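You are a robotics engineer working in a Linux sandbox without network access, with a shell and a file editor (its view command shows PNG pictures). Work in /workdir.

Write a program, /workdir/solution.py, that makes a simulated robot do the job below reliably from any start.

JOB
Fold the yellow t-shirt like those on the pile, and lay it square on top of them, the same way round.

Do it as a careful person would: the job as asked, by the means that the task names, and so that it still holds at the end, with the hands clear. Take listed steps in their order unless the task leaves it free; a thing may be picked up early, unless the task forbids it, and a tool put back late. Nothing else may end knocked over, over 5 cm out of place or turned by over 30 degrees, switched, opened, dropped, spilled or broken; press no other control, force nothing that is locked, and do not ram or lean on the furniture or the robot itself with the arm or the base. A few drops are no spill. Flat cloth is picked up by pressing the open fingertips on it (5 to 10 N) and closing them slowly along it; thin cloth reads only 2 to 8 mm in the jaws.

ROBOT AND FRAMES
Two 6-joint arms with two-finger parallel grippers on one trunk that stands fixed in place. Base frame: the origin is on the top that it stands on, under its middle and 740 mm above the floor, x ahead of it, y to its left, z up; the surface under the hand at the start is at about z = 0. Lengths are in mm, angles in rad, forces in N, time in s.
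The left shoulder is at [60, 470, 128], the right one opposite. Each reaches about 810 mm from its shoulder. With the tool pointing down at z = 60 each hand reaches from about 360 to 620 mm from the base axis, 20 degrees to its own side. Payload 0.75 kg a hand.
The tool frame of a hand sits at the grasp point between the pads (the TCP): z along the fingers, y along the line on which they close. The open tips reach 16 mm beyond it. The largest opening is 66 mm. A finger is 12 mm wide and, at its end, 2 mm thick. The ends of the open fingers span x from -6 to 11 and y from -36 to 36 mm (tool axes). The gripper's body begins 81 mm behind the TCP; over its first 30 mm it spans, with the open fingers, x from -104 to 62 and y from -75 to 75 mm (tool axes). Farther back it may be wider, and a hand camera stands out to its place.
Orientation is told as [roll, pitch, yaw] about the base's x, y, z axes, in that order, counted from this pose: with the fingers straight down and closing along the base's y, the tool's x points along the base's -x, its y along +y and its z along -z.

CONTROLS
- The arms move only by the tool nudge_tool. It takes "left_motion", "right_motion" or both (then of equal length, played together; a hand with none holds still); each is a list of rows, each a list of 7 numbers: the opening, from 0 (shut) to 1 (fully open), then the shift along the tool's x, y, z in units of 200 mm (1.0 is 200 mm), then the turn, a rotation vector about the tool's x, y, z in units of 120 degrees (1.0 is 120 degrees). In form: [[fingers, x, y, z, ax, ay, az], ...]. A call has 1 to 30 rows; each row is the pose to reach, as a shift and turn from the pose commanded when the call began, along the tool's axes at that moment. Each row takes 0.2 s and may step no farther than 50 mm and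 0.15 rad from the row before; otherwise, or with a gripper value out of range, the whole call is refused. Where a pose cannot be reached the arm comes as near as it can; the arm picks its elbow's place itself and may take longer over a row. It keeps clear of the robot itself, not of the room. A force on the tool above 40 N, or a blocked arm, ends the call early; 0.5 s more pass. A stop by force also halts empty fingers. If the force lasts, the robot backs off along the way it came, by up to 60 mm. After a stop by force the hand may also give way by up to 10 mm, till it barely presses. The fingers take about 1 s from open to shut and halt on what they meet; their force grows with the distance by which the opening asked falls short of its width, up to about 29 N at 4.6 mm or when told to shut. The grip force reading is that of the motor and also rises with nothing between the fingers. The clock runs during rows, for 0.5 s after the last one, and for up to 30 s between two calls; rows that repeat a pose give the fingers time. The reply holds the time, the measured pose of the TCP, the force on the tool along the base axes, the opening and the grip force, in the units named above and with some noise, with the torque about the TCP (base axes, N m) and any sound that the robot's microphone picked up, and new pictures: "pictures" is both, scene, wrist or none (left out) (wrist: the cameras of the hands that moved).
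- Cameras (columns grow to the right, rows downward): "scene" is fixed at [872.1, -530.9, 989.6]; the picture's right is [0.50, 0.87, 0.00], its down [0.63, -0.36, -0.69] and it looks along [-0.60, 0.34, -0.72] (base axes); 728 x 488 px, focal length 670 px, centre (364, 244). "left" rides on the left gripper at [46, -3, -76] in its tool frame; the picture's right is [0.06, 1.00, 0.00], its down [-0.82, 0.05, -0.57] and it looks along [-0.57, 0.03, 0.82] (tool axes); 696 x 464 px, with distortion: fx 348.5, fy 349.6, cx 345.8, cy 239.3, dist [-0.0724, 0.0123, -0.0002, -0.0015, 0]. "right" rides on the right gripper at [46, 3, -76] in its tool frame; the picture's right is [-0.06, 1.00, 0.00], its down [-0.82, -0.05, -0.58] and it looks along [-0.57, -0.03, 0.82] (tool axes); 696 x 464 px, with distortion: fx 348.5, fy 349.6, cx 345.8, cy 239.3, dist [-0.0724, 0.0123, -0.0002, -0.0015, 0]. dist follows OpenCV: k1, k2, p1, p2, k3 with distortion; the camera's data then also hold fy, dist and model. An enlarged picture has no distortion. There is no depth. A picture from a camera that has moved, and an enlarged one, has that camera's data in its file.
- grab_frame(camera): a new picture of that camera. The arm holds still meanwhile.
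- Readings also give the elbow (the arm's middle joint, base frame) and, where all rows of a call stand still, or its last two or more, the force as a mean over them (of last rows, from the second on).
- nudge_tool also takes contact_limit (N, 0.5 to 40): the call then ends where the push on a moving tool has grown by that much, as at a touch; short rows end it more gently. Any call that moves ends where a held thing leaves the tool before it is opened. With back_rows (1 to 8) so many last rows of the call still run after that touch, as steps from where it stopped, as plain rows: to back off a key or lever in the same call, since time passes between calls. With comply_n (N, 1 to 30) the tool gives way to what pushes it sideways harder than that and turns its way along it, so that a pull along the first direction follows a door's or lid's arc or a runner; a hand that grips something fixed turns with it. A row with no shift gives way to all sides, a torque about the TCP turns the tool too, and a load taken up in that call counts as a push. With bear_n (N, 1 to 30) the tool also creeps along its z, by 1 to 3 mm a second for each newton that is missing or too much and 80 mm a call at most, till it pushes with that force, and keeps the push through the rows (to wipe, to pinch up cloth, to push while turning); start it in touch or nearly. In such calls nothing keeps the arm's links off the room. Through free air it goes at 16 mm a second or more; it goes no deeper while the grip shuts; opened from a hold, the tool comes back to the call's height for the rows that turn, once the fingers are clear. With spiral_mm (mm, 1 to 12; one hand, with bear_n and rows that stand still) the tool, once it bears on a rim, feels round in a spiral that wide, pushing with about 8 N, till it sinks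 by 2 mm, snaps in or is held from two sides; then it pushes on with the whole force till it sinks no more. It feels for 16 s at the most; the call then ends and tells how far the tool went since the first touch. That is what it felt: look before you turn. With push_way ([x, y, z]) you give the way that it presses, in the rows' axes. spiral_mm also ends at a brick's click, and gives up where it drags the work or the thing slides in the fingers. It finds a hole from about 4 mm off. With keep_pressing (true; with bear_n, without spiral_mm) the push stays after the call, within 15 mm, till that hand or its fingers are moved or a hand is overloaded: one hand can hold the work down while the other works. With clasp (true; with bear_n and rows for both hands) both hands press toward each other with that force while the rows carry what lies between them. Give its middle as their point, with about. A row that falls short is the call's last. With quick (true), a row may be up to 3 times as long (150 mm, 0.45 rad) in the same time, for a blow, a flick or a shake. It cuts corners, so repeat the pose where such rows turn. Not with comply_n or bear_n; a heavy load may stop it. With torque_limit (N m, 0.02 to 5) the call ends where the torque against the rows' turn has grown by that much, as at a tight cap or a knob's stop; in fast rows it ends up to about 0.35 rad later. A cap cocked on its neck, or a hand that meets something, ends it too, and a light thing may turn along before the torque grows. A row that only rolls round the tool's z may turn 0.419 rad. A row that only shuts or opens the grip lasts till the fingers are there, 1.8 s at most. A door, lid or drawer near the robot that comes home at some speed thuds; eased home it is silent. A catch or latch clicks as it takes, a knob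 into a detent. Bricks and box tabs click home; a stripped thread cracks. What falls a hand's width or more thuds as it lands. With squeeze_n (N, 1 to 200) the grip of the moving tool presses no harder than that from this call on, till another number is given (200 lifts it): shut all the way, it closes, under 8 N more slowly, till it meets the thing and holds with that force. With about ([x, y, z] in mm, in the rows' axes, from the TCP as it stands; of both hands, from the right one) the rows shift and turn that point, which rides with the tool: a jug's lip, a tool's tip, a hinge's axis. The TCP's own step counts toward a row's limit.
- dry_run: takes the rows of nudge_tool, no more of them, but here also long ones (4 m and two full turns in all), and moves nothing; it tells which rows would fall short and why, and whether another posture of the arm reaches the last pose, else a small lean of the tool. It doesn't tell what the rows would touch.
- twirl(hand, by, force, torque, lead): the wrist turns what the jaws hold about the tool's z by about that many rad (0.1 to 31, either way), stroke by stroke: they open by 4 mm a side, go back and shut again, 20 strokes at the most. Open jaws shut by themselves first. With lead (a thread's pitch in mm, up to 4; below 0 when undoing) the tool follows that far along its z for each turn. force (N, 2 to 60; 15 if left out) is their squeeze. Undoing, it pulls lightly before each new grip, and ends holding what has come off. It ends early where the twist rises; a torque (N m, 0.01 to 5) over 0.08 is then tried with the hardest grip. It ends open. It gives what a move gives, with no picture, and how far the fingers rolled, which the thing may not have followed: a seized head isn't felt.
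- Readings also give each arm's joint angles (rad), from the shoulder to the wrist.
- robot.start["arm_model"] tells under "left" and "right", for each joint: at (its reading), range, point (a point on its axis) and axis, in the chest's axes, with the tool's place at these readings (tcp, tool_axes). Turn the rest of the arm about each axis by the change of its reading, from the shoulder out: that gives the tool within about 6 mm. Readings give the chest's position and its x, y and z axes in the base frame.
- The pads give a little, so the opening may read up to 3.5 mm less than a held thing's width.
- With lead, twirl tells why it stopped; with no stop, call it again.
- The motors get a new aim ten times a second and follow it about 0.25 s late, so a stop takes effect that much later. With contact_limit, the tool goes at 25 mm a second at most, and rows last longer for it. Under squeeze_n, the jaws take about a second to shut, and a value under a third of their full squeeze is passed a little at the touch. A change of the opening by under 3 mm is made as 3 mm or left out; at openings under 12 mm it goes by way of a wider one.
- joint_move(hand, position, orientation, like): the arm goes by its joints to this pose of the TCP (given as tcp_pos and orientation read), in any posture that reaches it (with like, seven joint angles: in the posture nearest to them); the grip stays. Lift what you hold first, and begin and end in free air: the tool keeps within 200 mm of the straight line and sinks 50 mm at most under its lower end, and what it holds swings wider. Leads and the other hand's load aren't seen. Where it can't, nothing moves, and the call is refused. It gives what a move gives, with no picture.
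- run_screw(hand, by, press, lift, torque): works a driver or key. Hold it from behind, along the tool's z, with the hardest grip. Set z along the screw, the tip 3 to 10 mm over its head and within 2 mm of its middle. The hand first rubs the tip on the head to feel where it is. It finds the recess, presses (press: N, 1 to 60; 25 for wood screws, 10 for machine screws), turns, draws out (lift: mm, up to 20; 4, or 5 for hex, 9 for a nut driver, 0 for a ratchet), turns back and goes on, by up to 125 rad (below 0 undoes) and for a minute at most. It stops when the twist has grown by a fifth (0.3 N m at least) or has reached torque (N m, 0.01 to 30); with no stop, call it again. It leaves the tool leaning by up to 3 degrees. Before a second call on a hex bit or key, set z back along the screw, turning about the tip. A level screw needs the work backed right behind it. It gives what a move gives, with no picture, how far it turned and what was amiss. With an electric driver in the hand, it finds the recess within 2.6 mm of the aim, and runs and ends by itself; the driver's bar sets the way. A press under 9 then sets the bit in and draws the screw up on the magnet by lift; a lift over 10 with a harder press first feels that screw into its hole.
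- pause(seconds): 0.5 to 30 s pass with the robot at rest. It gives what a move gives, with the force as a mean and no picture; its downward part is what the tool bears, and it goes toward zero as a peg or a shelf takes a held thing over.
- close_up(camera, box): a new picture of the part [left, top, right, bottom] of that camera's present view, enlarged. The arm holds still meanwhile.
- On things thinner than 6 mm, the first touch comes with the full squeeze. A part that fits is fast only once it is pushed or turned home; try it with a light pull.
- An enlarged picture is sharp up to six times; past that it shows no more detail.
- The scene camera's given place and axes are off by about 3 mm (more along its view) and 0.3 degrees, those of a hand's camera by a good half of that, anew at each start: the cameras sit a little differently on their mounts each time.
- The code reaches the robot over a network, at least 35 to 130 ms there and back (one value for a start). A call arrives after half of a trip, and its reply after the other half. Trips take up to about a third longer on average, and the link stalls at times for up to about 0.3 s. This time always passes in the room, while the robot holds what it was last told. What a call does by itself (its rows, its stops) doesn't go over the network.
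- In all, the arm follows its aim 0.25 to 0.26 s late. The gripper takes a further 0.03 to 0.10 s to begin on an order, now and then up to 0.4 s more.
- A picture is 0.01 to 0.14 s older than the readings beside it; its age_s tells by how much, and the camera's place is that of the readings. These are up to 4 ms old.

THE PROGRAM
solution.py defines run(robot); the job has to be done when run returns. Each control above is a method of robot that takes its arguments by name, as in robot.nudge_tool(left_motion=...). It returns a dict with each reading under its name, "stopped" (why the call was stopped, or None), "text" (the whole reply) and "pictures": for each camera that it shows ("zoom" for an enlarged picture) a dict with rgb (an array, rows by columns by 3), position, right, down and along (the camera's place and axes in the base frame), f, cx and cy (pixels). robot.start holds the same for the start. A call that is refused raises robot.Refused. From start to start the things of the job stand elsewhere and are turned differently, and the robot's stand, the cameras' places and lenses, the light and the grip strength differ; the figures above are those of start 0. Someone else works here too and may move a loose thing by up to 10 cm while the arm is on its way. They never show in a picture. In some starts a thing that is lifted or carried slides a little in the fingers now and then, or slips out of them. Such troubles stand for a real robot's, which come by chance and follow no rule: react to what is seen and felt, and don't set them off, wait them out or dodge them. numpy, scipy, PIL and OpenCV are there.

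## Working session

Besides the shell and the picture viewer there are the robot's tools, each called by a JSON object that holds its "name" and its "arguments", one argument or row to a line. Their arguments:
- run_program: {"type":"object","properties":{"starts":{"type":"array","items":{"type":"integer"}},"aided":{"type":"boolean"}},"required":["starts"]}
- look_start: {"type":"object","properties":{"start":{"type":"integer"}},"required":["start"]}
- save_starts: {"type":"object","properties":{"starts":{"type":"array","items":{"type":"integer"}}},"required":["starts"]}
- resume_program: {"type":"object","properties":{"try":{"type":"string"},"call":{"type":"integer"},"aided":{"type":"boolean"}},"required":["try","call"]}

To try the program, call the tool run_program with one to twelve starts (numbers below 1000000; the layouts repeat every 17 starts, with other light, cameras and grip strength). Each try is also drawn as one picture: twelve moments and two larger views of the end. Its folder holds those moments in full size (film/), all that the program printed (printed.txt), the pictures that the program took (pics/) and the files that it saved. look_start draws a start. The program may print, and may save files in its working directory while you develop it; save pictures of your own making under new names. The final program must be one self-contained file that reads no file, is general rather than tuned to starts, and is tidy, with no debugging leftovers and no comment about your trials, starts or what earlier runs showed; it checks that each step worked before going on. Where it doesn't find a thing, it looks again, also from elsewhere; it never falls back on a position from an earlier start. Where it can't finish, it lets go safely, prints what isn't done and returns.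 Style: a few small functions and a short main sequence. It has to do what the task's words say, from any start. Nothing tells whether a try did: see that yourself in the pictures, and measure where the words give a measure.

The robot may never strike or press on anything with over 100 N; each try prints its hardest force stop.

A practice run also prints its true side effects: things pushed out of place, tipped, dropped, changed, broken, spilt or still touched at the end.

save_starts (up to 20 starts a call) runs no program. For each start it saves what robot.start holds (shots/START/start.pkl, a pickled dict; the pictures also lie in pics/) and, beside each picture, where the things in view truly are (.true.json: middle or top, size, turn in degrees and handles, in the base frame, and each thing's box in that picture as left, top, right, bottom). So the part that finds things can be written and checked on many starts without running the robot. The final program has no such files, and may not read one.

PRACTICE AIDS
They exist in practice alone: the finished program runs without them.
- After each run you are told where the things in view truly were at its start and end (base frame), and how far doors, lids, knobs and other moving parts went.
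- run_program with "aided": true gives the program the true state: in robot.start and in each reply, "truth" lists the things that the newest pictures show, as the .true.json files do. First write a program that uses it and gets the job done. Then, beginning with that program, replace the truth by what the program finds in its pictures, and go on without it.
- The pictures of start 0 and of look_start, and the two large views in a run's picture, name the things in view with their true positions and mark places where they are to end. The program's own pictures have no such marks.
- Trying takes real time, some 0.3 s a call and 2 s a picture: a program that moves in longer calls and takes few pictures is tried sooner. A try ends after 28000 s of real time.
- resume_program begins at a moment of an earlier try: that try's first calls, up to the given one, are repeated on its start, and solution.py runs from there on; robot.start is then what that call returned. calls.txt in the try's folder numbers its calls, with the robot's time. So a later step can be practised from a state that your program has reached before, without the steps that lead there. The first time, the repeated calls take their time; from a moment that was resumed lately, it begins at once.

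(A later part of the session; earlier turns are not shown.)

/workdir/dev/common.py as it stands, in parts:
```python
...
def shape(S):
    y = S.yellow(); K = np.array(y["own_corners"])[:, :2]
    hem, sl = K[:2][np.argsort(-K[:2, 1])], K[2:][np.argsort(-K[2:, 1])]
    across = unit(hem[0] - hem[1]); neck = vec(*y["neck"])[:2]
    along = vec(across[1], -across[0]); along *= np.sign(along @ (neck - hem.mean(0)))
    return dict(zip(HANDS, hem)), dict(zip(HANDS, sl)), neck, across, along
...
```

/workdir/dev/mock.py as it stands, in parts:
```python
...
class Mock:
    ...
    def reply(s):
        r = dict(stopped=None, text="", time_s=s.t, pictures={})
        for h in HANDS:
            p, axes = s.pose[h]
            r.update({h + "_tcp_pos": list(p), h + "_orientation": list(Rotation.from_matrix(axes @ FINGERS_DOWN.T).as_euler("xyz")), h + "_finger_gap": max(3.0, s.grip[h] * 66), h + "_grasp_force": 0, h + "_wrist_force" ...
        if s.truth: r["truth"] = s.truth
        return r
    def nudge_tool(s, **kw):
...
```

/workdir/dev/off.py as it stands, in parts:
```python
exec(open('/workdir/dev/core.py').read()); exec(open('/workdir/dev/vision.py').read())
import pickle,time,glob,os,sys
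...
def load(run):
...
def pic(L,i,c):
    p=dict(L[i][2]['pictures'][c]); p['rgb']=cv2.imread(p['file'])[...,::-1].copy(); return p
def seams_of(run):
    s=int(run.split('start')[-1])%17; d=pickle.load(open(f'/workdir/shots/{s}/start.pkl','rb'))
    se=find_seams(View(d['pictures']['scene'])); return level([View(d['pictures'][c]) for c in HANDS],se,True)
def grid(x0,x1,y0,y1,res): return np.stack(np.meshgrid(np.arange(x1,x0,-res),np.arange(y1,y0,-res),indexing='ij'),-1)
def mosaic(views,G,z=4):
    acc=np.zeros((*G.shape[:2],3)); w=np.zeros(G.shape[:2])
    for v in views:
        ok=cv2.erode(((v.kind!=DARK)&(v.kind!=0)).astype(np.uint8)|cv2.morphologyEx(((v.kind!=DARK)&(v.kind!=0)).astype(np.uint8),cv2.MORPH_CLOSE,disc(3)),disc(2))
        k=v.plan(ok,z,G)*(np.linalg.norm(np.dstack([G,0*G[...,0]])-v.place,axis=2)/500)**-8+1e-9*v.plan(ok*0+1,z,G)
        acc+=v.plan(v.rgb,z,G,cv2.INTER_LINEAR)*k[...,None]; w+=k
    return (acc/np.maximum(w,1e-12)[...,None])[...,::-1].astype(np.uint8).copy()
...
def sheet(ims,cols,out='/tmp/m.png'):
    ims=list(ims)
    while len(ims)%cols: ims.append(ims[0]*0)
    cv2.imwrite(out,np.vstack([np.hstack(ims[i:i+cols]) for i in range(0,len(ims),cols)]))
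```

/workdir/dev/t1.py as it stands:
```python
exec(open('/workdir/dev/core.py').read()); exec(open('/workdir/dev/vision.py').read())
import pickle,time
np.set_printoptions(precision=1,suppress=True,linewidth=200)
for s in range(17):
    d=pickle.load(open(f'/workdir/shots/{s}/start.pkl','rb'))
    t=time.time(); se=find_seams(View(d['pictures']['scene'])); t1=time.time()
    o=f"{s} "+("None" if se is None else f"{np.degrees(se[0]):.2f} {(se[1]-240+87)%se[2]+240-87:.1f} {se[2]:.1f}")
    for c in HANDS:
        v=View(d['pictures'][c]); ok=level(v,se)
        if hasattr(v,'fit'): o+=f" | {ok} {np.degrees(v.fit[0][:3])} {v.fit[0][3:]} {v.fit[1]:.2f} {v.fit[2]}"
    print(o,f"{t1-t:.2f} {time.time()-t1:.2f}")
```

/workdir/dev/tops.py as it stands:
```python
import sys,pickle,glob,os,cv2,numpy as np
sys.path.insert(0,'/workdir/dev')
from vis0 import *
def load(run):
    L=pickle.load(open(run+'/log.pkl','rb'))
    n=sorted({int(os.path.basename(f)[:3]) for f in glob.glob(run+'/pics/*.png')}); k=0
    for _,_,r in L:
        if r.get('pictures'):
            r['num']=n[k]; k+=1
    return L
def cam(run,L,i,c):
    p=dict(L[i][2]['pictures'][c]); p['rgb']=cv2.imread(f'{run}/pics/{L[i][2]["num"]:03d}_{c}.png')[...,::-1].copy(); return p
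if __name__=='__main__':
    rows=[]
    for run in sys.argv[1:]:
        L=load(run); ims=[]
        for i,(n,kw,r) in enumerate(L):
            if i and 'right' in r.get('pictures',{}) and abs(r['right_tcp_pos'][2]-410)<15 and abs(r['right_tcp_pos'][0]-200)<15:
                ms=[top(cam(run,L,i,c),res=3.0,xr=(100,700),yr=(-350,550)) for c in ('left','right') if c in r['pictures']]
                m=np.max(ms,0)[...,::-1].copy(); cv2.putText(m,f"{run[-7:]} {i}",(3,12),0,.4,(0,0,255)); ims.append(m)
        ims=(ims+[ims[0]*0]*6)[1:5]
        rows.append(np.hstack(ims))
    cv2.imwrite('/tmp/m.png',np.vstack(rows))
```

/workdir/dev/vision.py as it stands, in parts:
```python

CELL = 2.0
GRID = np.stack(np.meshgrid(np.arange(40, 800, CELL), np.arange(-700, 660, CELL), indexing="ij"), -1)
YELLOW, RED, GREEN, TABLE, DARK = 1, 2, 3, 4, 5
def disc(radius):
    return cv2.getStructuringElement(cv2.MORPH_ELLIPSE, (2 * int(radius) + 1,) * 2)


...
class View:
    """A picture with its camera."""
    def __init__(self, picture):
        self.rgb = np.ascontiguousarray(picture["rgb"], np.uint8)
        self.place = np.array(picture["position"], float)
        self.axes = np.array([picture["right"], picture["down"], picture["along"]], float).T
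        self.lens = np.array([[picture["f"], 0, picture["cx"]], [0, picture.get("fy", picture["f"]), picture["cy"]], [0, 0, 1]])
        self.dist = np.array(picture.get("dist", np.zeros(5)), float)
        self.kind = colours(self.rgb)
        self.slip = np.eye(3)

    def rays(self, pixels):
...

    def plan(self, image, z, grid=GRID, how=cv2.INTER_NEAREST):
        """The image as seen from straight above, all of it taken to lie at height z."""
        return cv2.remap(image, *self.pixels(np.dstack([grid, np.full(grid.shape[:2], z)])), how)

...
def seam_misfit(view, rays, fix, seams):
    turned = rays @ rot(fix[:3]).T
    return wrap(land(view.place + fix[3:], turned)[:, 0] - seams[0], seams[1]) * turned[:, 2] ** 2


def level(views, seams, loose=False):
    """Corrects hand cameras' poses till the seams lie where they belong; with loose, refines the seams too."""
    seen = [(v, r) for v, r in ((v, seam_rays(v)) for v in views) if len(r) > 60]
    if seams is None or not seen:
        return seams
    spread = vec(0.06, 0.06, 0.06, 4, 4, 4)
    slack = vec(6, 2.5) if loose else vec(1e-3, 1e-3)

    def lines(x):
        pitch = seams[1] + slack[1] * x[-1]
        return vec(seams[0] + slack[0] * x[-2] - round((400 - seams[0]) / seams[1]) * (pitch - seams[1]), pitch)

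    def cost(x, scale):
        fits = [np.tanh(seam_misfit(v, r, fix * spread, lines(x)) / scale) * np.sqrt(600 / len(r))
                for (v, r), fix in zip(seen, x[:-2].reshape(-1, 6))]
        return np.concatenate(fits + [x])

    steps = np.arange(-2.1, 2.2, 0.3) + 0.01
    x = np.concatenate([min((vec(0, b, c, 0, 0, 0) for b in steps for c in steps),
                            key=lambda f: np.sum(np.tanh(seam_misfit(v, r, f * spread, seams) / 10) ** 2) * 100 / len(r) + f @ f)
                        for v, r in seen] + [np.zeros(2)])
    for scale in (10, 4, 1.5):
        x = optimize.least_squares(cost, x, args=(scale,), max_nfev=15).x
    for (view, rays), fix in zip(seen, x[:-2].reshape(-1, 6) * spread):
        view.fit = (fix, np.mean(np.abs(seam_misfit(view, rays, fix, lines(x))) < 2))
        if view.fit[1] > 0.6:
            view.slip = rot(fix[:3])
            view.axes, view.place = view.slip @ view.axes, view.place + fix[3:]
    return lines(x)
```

View /tmp/m.png

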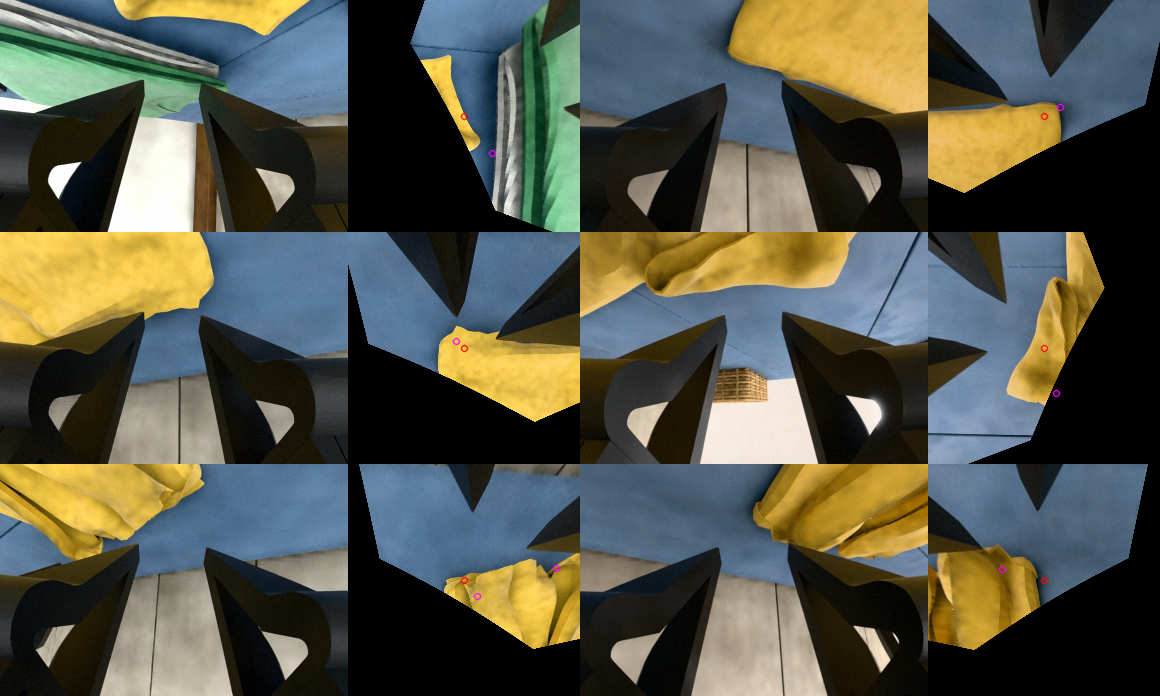

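```bash
cd /workdir/dev; mkdir -p old; cp core.py vision.py dbg.py off.py mock.py old/; mv e[0-9]*.py common*.py lib0.py t1.py vis0.py tops.py old/
cat > core.py <<'EOF'
import cv2
import numpy as np
from scipy import ndimage, optimize
from scipy.spatial.transform import Rotation

HANDS = ("left", "right")
SIDE = {"left": 1.0, "right": -1.0}
FINGERS_DOWN = np.diag([-1.0, 1.0, -1.0])
UPPER_ARM, FOREARM, WRIST_TO_TIPS, TCP_TO_TIPS = 305.9, 300.0, 216.0, 16.0


class Hitch(Exception):
    """A step did not go as it should."""


# ---------------------------------------------------------------- geometry

def vec(*a):
    return np.array(a, float)


def norm(v):
    return float(np.linalg.norm(v))


def unit(v):
    return v / (np.linalg.norm(v, axis=-1, keepdims=True) + 1e-9)


def rot(v):
    return Rotation.from_rotvec(v).as_matrix()


def rotvec(m):
    return Rotation.from_matrix(m).as_rotvec()


def at(xy, z):
    return vec(xy[0], xy[1], z)


def angle(v):
    return np.arctan2(v[1], v[0])


def way(a):
    return vec(np.cos(a), np.sin(a))


def wrap(a, period=2 * np.pi):
    return (a + period / 2) % period - period / 2


class Frame:
    """A level frame: an origin, and a turn from the base's axes."""

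    def __init__(self, origin, turn):
        self.origin, self.turn = np.array(origin, float), turn
        self.axes = np.array([way(turn), way(turn + np.pi / 2)])

    def world(self, points):
        return self.origin + np.asarray(points, float) @ self.axes

    def local(self, points):
        return (points - self.origin) @ self.axes.T


# ---------------------------------------------------------------- arms

def shoulder(hand):
    return vec(60, 470 * SIDE[hand], 128)


def heading(hand, p):
    return angle(p[:2] - shoulder(hand)[:2])


def joints(hand, tips, axes):
    """Joint angles for a pose of the fingertips, or None where the wrist is out of reach."""
    w = tips - WRIST_TO_TIPS * axes[:, 2] - shoulder(hand)
    span = norm(w)
    if not 170 < span < 605:
        return None
    bend = np.arccos((span ** 2 - UPPER_ARM ** 2 - FOREARM ** 2) / (2 * UPPER_ARM * FOREARM))
    lean = np.arctan2(np.hypot(w[0], w[1]), w[2]) - np.arctan2(FOREARM * np.sin(bend), UPPER_ARM + FOREARM * np.cos(bend))
    m = (rot(vec(0, 0, angle(w))) @ rot(vec(0, lean + bend, 0))).T @ axes
    return vec(angle(w), lean - 0.197, bend + 0.197, np.arctan2(m[1, 2], m[0, 2]),
               np.arccos(np.clip(m[2, 2], -1, 1)), np.arctan2(m[2, 1], -m[2, 0]))


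def tool_axes(yaw, lean):
    """Fingers down and turned by yaw, the tips then swung toward the level vector lean by its length."""
    return rot(vec(lean[1], -lean[0], 0)) @ rot(vec(0, 0, yaw)) @ FINGERS_DOWN


def eased(hand, p, yaw, lean):
    """The asked lean, with as little added as keeps the wrist off the trunk and brings p within reach."""
    wrist = p - WRIST_TO_TIPS * tool_axes(yaw, lean)[:, 2] - shoulder(hand)
    lean = lean - vec(max(0.28 * abs(wrist[1]) - wrist[0], 0) / WRIST_TO_TIPS, 0)
    out = way(heading(hand, p))

    def fits(extra):
        q = joints(hand, p, tool_axes(yaw, lean + extra * out))
        return q is not None and q[2] > 0.52 and q[4] < 2.1

    if fits(0):
        return lean
    high = next((t for t in np.arange(0.1, 2.3, 0.1) if fits(t)), None)
    if high is None:
        d = p - shoulder(hand)
        return out * np.arctan2(np.hypot(d[0], d[1]), -d[2])
    low = high - 0.1
    for _ in range(5):
        mid = (low + high) / 2
        low, high = (low, mid) if fits(mid) else (mid, high)
    return lean + high * out


class Aim:
    """Where a hand is to be: place of the fingertips, yaw, lean of the fingers and opening (0 to 1)."""

    def __init__(self, p, yaw, lean=(0, 0), grip=0.0):
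        self.p, self.yaw, self.lean, self.grip = np.array(p, float), yaw, np.array(lean, float), grip

    def but(self, **changes):
        return Aim(**{**vars(self), **changes})

    def high(self, z):
        return self.but(p=at(self.p, z))

    def toward(self, other, t):
        return Aim(**{k: v + t * (vars(other)[k] - v) for k, v in vars(self).items()})

    def pose(self, hand):
        """Place and axes of the TCP."""
        axes = tool_axes(self.yaw, eased(hand, self.p, self.yaw, self.lean))
        return self.p - TCP_TO_TIPS * axes[:, 2], axes


class Arms:
    """Moves the hands along lists of aims and keeps track of what they were last told."""

    def __init__(self, robot):
        self.robot, self.reply = robot, robot.start
        self.aim, self.told = {}, {}
        for hand in HANDS:
            self.resync(hand, 1.0 if self.gap(hand) > 15 else 0.0)

    def gap(self, hand):
        return self.reply[hand + "_finger_gap"]

    def read(self, hand):
        turn = Rotation.from_euler("xyz", self.reply[hand + "_orientation"]).as_matrix()
        return vec(*self.reply[hand + "_tcp_pos"]), turn @ FINGERS_DOWN

    def tips(self, hand):
        p, axes = self.read(hand)
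        return p + TCP_TO_TIPS * axes[:, 2]

    def resync(self, hand, grip):
        """Takes the readings for what the hand was told."""
        p, axes = self.told[hand] = self.read(hand)
        lean = unit(axes[:2, 2]) * np.arccos(np.clip(-axes[2, 2], -1, 1))
        upright = rot(vec(-lean[1], lean[0], 0)) @ axes
        yaw = heading(hand, p) + wrap(angle(-upright[:, 0]) - heading(hand, p))
        self.aim[hand] = Aim(self.tips(hand), yaw, lean, grip)

    def settle(self, hand, sunk=0.0):
        """Reckons the next move from where the hand is, its command lying sunk mm deeper."""
        self.told[hand] = (self.read(hand)[0] - vec(0, 0, sunk), self.told[hand][1])
        self.aim[hand] = self.aim[hand].but(p=self.tips(hand) - vec(0, 0, sunk))

    def rows(self, paths, step, turn=0.14):
        """Cuts the paths into rows of even pace that both hands play together."""
        dense = {hand: [(*self.told[hand], self.aim[hand])] for hand in paths}
        for k in range(max(len(path) for path in paths.values())):
            ends = {h: (dense[h][-1][2], path[min(k, len(path) - 1)]) for h, path in paths.items()}
            n = 1 + int(max(norm(b.p - a.p) / 8 + (abs(b.yaw - a.yaw) + norm(b.lean - a.lean)) / 0.04 for a, b in ends.values()))
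            for hand, (a, b) in ends.items():
                dense[hand] += [(*c.pose(hand), c) for c in (a.toward(b, t) for t in np.arange(1, n + 1) / n)]
        cost = np.max([[max(norm(b[0] - a[0]) / step, norm(rotvec(a[1].T @ b[1])) / turn, 1e-4)
                        for a, b in zip(d, d[1:])] for d in dense.values()], axis=0)
        clock = np.r_[0, np.cumsum(cost)]
        count = int(np.ceil(clock[-1]))
        rows = {hand: [] for hand in paths}
        for s in np.interp(np.arange(1, count + 1) * clock[-1] / count, clock, np.arange(len(clock))):
            i = min(int(s), len(clock) - 2)
            for hand, d in dense.items():
                (p, axes, a), (q, later, b), t = d[i], d[i + 1], s - i
                rows[hand].append((p + t * (q - p), axes @ rot(t * rotvec(axes.T @ later)), a.toward(b, t)))
        return rows

    def play(self, rows, pictures="none", **options):
        """Sends the rows; a call that is stopped or falls short is a hitch."""
        count = len(next(iter(rows.values())))
        for i in range(0, count, 30):
            motions = {}
            for hand, part in rows.items():
                p0, axes0 = self.told[hand]
                motions[hand + "_motion"] = [
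                    np.r_[np.clip(a.grip, 0, 1), axes0.T @ (p - p0) / 200, rotvec(axes0.T @ axes) / np.radians(120)].tolist()
                    for p, axes, a in part[i:i + 30]]
            try:
                self.reply = self.robot.nudge_tool(**motions, pictures=pictures if i + 30 >= count else "none", **options)
            except self.robot.Refused as refusal:
                raise Hitch(f"a move was refused: {refusal}")
            if self.reply["stopped"] or "out of reach" in self.reply["text"]:
                for hand, part in rows.items():
                    self.resync(hand, part[i][2].grip)
                raise Hitch(self.reply["stopped"] or "a hand fell short")
            for hand, part in rows.items():
                p, axes, self.aim[hand] = part[i:i + 30][-1]
                self.told[hand] = (p + 0.3 * (self.read(hand)[0] - p), axes)

    def move(self, paths, step=46.0, rest=0, **options):
        rows = self.rows(paths, step)
        self.play({hand: part + part[-1:] * rest for hand, part in rows.items()}, **options)

    def grip(self, hands, opening):
        self.play({h: [(*self.told[h], self.aim[h].but(grip=opening))] for h in hands})

    def bear(self, hands, force, direction, rows):
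        """Lets the hands creep till they push with that force; direction is the first hand's, mirrored for the second."""
        push = self.told[hands[0]][1].T @ direction * vec(1, len(hands) == 1, 1)
        self.play({h: [(*self.told[h], self.aim[h])] * rows for h in hands}, bear_n=force, push_way=push.tolist())
EOF
python3 - <<'EOF'
s=open('vision.py').read()
s=s.replace('''
CELL = 2.0''','''

# ---------------------------------------------------------------- cameras

CELL = 2.0''')
s=s.replace("        self.slip = np.eye(3)\n","")
s=s.replace('''        view.fit = (fix, np.mean(np.abs(seam_misfit(view, rays, fix, lines(x))) < 2))
        if view.fit[1] > 0.6:
            view.slip = rot(fix[:3])
            view.axes, view.place = view.slip @ view.axes, view.place + fix[3:]
''','''        if np.mean(np.abs(seam_misfit(view, rays, fix, lines(x))) < 2) > 0.6:
            view.axes, view.place = rot(fix[:3]) @ view.axes, view.place + fix[3:]
''')
open('vision.py','w').write(s)
EOF
cat > shapes.py <<'EOF'


# ---------------------------------------------------------------- shapes on the table

def cover(mask, points):
    """The mask's values at these points of the table."""
    cells = (np.asarray(points) - GRID[0, 0]) / CELL
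    return ndimage.map_coordinates(mask.astype(np.float32), np.moveaxis(cells, -1, 0), order=1)


def patch(x0, x1, y0, y1, step=6.0):
    return np.stack(np.meshgrid(np.arange(x0, x1, step), np.arange(y0, y1, step)), -1).reshape(-1, 2)


def painted(views, kinds, z):
    """Where most views that see the place, the nearer counting more, show one of these colours at height z."""
    votes = np.zeros(GRID.shape[:2])
    for view in views:
        weight = (np.sum((GRID - view.place[:2]) ** 2, -1) + view.place[2] ** 2) ** -3.0
        clear = cv2.erode(cv2.morphologyEx((~np.isin(view.kind, (0, DARK))).astype(np.uint8), cv2.MORPH_CLOSE, disc(2)), disc(2))
        vote = np.where(np.isin(view.kind, kinds), 1, -1 * (view.kind != 0)) * clear
        votes += weight * view.plan(vote.astype(np.float32), z, cv2.INTER_LINEAR)
    return (votes > 0) & (GRID[..., 0] < 735)


def blob(mask, least=6000):
    """The large patch of a mask that lies most in front of the robot, holes filled; None if there is none."""
    mask = cv2.morphologyEx(cv2.morphologyEx(mask.astype(np.uint8), cv2.MORPH_CLOSE, disc(1)), cv2.MORPH_OPEN, disc(1))
    labels, count = ndimage.label(mask)
    parts = [part for part in (labels == i + 1 for i in range(count)) if area(part) > least]
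    if not parts:
        return None
    return ndimage.binary_fill_holes(min(parts, key=lambda part: norm(GRID[part].mean(0) - vec(330, -100))))


def area(mask):
    return np.count_nonzero(mask) * CELL ** 2


def outline(mask):
    """The mask's rim as evenly spaced points, 2 mm apart."""
    rim = max(cv2.findContours(mask.astype(np.uint8), cv2.RETR_EXTERNAL, cv2.CHAIN_APPROX_NONE)[0], key=len)[:, 0]
    points = ndimage.gaussian_filter1d(GRID[rim[:, 1], rim[:, 0]], 1.5, axis=0, mode="wrap")
    run = np.r_[0, np.cumsum(np.linalg.norm(np.diff(points, axis=0), axis=1))]
    return np.stack([np.interp(np.arange(0, run[-1], 2.0), run, c) for c in points.T], -1)


def corners(mask):
    """Each corner of the mask: its place, the way inward, and its sharpness (0 straight, 0.7 square, 1 a spike)."""
    rim = outline(mask)
    inward = (unit(np.roll(rim, 17, 0) - rim) + unit(np.roll(rim, -17, 0) - rim)) / 2
    sharp = np.linalg.norm(inward, axis=1) * (cover(mask, rim + 9 * unit(inward)) > 0.5)
    peaks = np.flatnonzero((sharp == ndimage.maximum_filter1d(sharp, 21, mode="wrap")) & (sharp > 0.12))
    return [(rim[i], unit(inward[i]), sharp[i]) for i in peaks]


class Box:
    """The rectangle that a roughly square-lying mask fills: frame at its middle, length (x) and width (y)."""

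    def __init__(self, mask):
        points = GRID[mask]

        def bounds(turn):
            return np.percentile(Frame((0, 0), turn).local(points), (1.5, 98.5), axis=0)

        turn = min(np.radians(np.arange(-35, 35.1, 1)), key=lambda t: np.prod(np.diff(bounds(t), axis=0)))
        self.size = np.diff(bounds(turn), axis=0)[0] / 0.97
        self.frame = Frame(Frame((0, 0), turn).world(bounds(turn).mean(0)), turn)
        self.fill = area(mask) / np.prod(self.size)
        self.jut = np.max(np.abs(self.frame.local(points)) - self.size / 2)


# A flat t-shirt with its collar toward the robot, from the middle of its hem; one half of the outline.
BODY = [(0, 165), (-242, 165), (-380, 134), (-431, 62), (-417, 0)]
SLEEVE = [(-242, 165), (-240, 204), (-330, 246), (-380, 134)]


def pattern(half):
    """Points inside an outline that is given by its half, and how deep inside each lies."""
    rim = np.float32(half + [(x, -y) for x, y in half[::-1]])
    points = patch(-440, 10, -250, 251)
    depth = np.array([cv2.pointPolygonTest(rim, (float(x), float(y)), True) for x, y in points])
    return points[depth > 0], depth[depth > 0]


class Spread:
    """How well a mask matches a shirt lying flat with its collar toward the robot."""

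    def __init__(self, mask):
        body, depth = pattern(BODY)
        soft = ndimage.gaussian_filter(mask * 1.0, 3)
        start = np.r_[GRID[mask].mean(0) + vec(215, 0), 0]
        best = optimize.minimize(lambda f: -cover(soft, Frame(f[:2], f[2] / 200).world(body)).mean(), start, method="Nelder-Mead",
                                 options=dict(initial_simplex=start + np.r_[np.zeros((1, 3)), 20 * np.eye(3)], xatol=0.5)).x
        self.frame = Frame(best[:2], best[2] / 200)
        bare = cover(mask, self.frame.world(body)) < 0.5
        self.bare = np.mean(bare & (depth > 10))
        self.bare_collar = np.max(depth * bare * (body[:, 0] < -370) * (np.abs(body[:, 1]) < 100))
        whole = np.float32(BODY[:1] + SLEEVE + BODY[3:])
        self.stray = 9 * CELL ** 2 * sum(cv2.pointPolygonTest(np.r_[whole, np.float32([(0, 0)])], (float(x), abs(float(y))), True) < -20
                                         for x, y in self.frame.local(GRID[::3, ::3][mask[::3, ::3]]))


def hem_likeness(mask, p, q):
    """0 to 1: how much the mask between two corners looks like the square end of the shirt's body."""
    width = norm(q - p)
    frame = Frame(p, angle(q - p))
    fits = []
    for side in (vec(1, 1), vec(1, -1)):
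        def share(*box):
            return cover(mask, frame.world(patch(*box, step=8.0) * side)).mean()
        fits.append(share(15, width - 15, 15, 120) - share(0, width, -45, -15) - (share(-50, -20, 0, 110) + share(width + 20, width + 50, 0, 110)) / 3)
    return np.clip((max(fits) - 0.65) / 0.3, 0, 1) * np.exp(-((width - 320) / 55) ** 4)
EOF
sed -i 's/def plan(self, image, z, grid=GRID, how=cv2.INTER_NEAREST):/def plan(self, image, z, how=cv2.INTER_NEAREST, grid=GRID):/' vision.py
sed -i "s#exec(open('/workdir/dev/core.py').read()); exec(open('/workdir/dev/vision.py').read())#for _f in ('core','vision','shapes'): exec(open(f'/workdir/dev/{_f}.py').read())#; s/v.plan(ok,z,G)/v.plan(ok,z,grid=G)/; s/v.plan(ok\*0+1,z,G)/v.plan(ok*0+1,z,grid=G)/; s/v.plan(v.rgb,z,G,cv2.INTER_LINEAR)/v.plan(v.rgb,z,cv2.INTER_LINEAR,G)/" off.py
cat >> off.py <<'EOF'
def views(run,i,L=None):
    L=L or load(run); vs=[View(pic(L,i,c)) for c in HANDS if c in L[i][2]['pictures']]; level(vs,seams_of(run)); return vs
def px(G,p): res=G[0,0,0]-G[1,0,0]; return (int(round((G[0,0,1]-p[1])/res)),int(round((G[0,0,0]-p[0])/res)))
def poly(m,G,pts,col): cv2.polylines(m,[np.array([px(G,p) for p in pts])],True,col,1,cv2.LINE_AA)
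EOF
rm -f /tmp/m.png; python3 - <<'EOF'
exec(open('/workdir/dev/off.py').read())
G=grid(120,720,-330,400,2.6); ims=[]
for run,i in [('006_start6',1),('006_start6',27),('006_start6',39),('006_start3',27),('006_start3',39),('006_start16',27),('006_start16',39),('006_start15',38),('006_start9',27),('019_start9',11),('020_start9',18),('020_start9',28)]:
    vs=views(run,i); t=time.time(); M=blob(painted(vs,(YELLOW,RED),4)); m=mosaic(vs,G); poly(m,G,outline(M),(0,0,0)); C=corners(M)
    for p,d,s in C: cv2.line(m,px(G,p),px(G,p-d*s*50),(0,0,255),1)
    best=max((hem_likeness(M,a[0],b[0]),i,j) for i,a in enumerate(C) for j,b in enumerate(C[:i]) if norm(a[0]-b[0])>150)
    if best[0]>0.05: cv2.line(m,px(G,C[best[1]][0]),px(G,C[best[2]][0]),(255,0,255),1)
    sp=Spread(M); P=blob(painted(vs,(GREEN,),42)); B=Box(M)
    if P is not None: poly(m,G,outline(P),(0,0,0))
    print(run,i,'area',area(M),'hem %.2f bare %.3f col %.0f stray %.0f'%(best[0],sp.bare,sp.bare_collar,sp.stray),sp.frame.origin,'red',area(painted(vs,(RED,),4)&M),B.size,'%.2f %.0f'%(B.fill,B.jut),'t %.1f'%(time.time()-t))
    ims.append(m)
sheet(ims,4)
EOF
```

```text
006_start6 1 area 32600.0 hem 0.00 bare 0.644 col 53 stray 0 [562.6  53.5] red 516.0 [208.9 177.3] 0.88 12 t 0.2
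006_start6 27 area 66392.0 hem 0.08 bare 0.387 col 53 stray 0 [ 380.2 -147.2] red 0.0 [232.  383.9] 0.75 26 t 0.2
006_start6 39 area 70288.0 hem 1.00 bare 0.359 col 53 stray 0 [414.9 -60.2] red 0.0 [232.5 306.7] 0.99 20 t 0.2
006_start3 27 area 70676.0 hem 0.03 bare 0.369 col 52 stray 0 [323.7 256.4] red 0.0 [222.6 412.7] 0.77 34 t 0.2
006_start3 39 area 77728.0 hem 1.00 bare 0.319 col 53 stray 0 [392.3  18.4] red 0.0 [248.9 341.4] 0.91 20 t 0.2
006_start16 27 area 63324.0 hem 0.99 bare 0.416 col 52 stray 0 [360.7 251.7] red 0.0 [235.1 389.7] 0.69 30 t 0.2
006_start16 39 area 112316.0 hem 1.00 bare 0.150 col 53 stray 0 [505.9  12. ] red 0.0 [319.9 422.9] 0.83 45 t 0.2
006_start15 38 area 84560.0 hem 0.81 bare 0.243 col 53 stray 0 [473.7  90.9] red 0.0 [343.  283.2] 0.87 18 t 0.2
006_start9 27 area 68900.0 hem 0.00 bare 0.388 col 52 stray 0 [362.6 224.8] red 92.0 [216.1 431.6] 0.74 18 t 0.2
019_start9 11 area 147352.0 hem 1.00 bare 0.000 col 1 stray 0 [637.7   6.6] red 4852.0 [418.6 393.8] 0.89 36 t 0.2
020_start9 18 area 62772.0 hem 0.00 bare 0.438 col 40 stray 0 [622.2 105.1] red 0.0 [435.5 145.6] 0.99 17 t 0.2
020_start9 28 area 40224.0 hem 0.00 bare 0.586 col 53 stray 0 [551.9  13.9] red 0.0 [230.7 185.3] 0.94 11 t 0.2
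```

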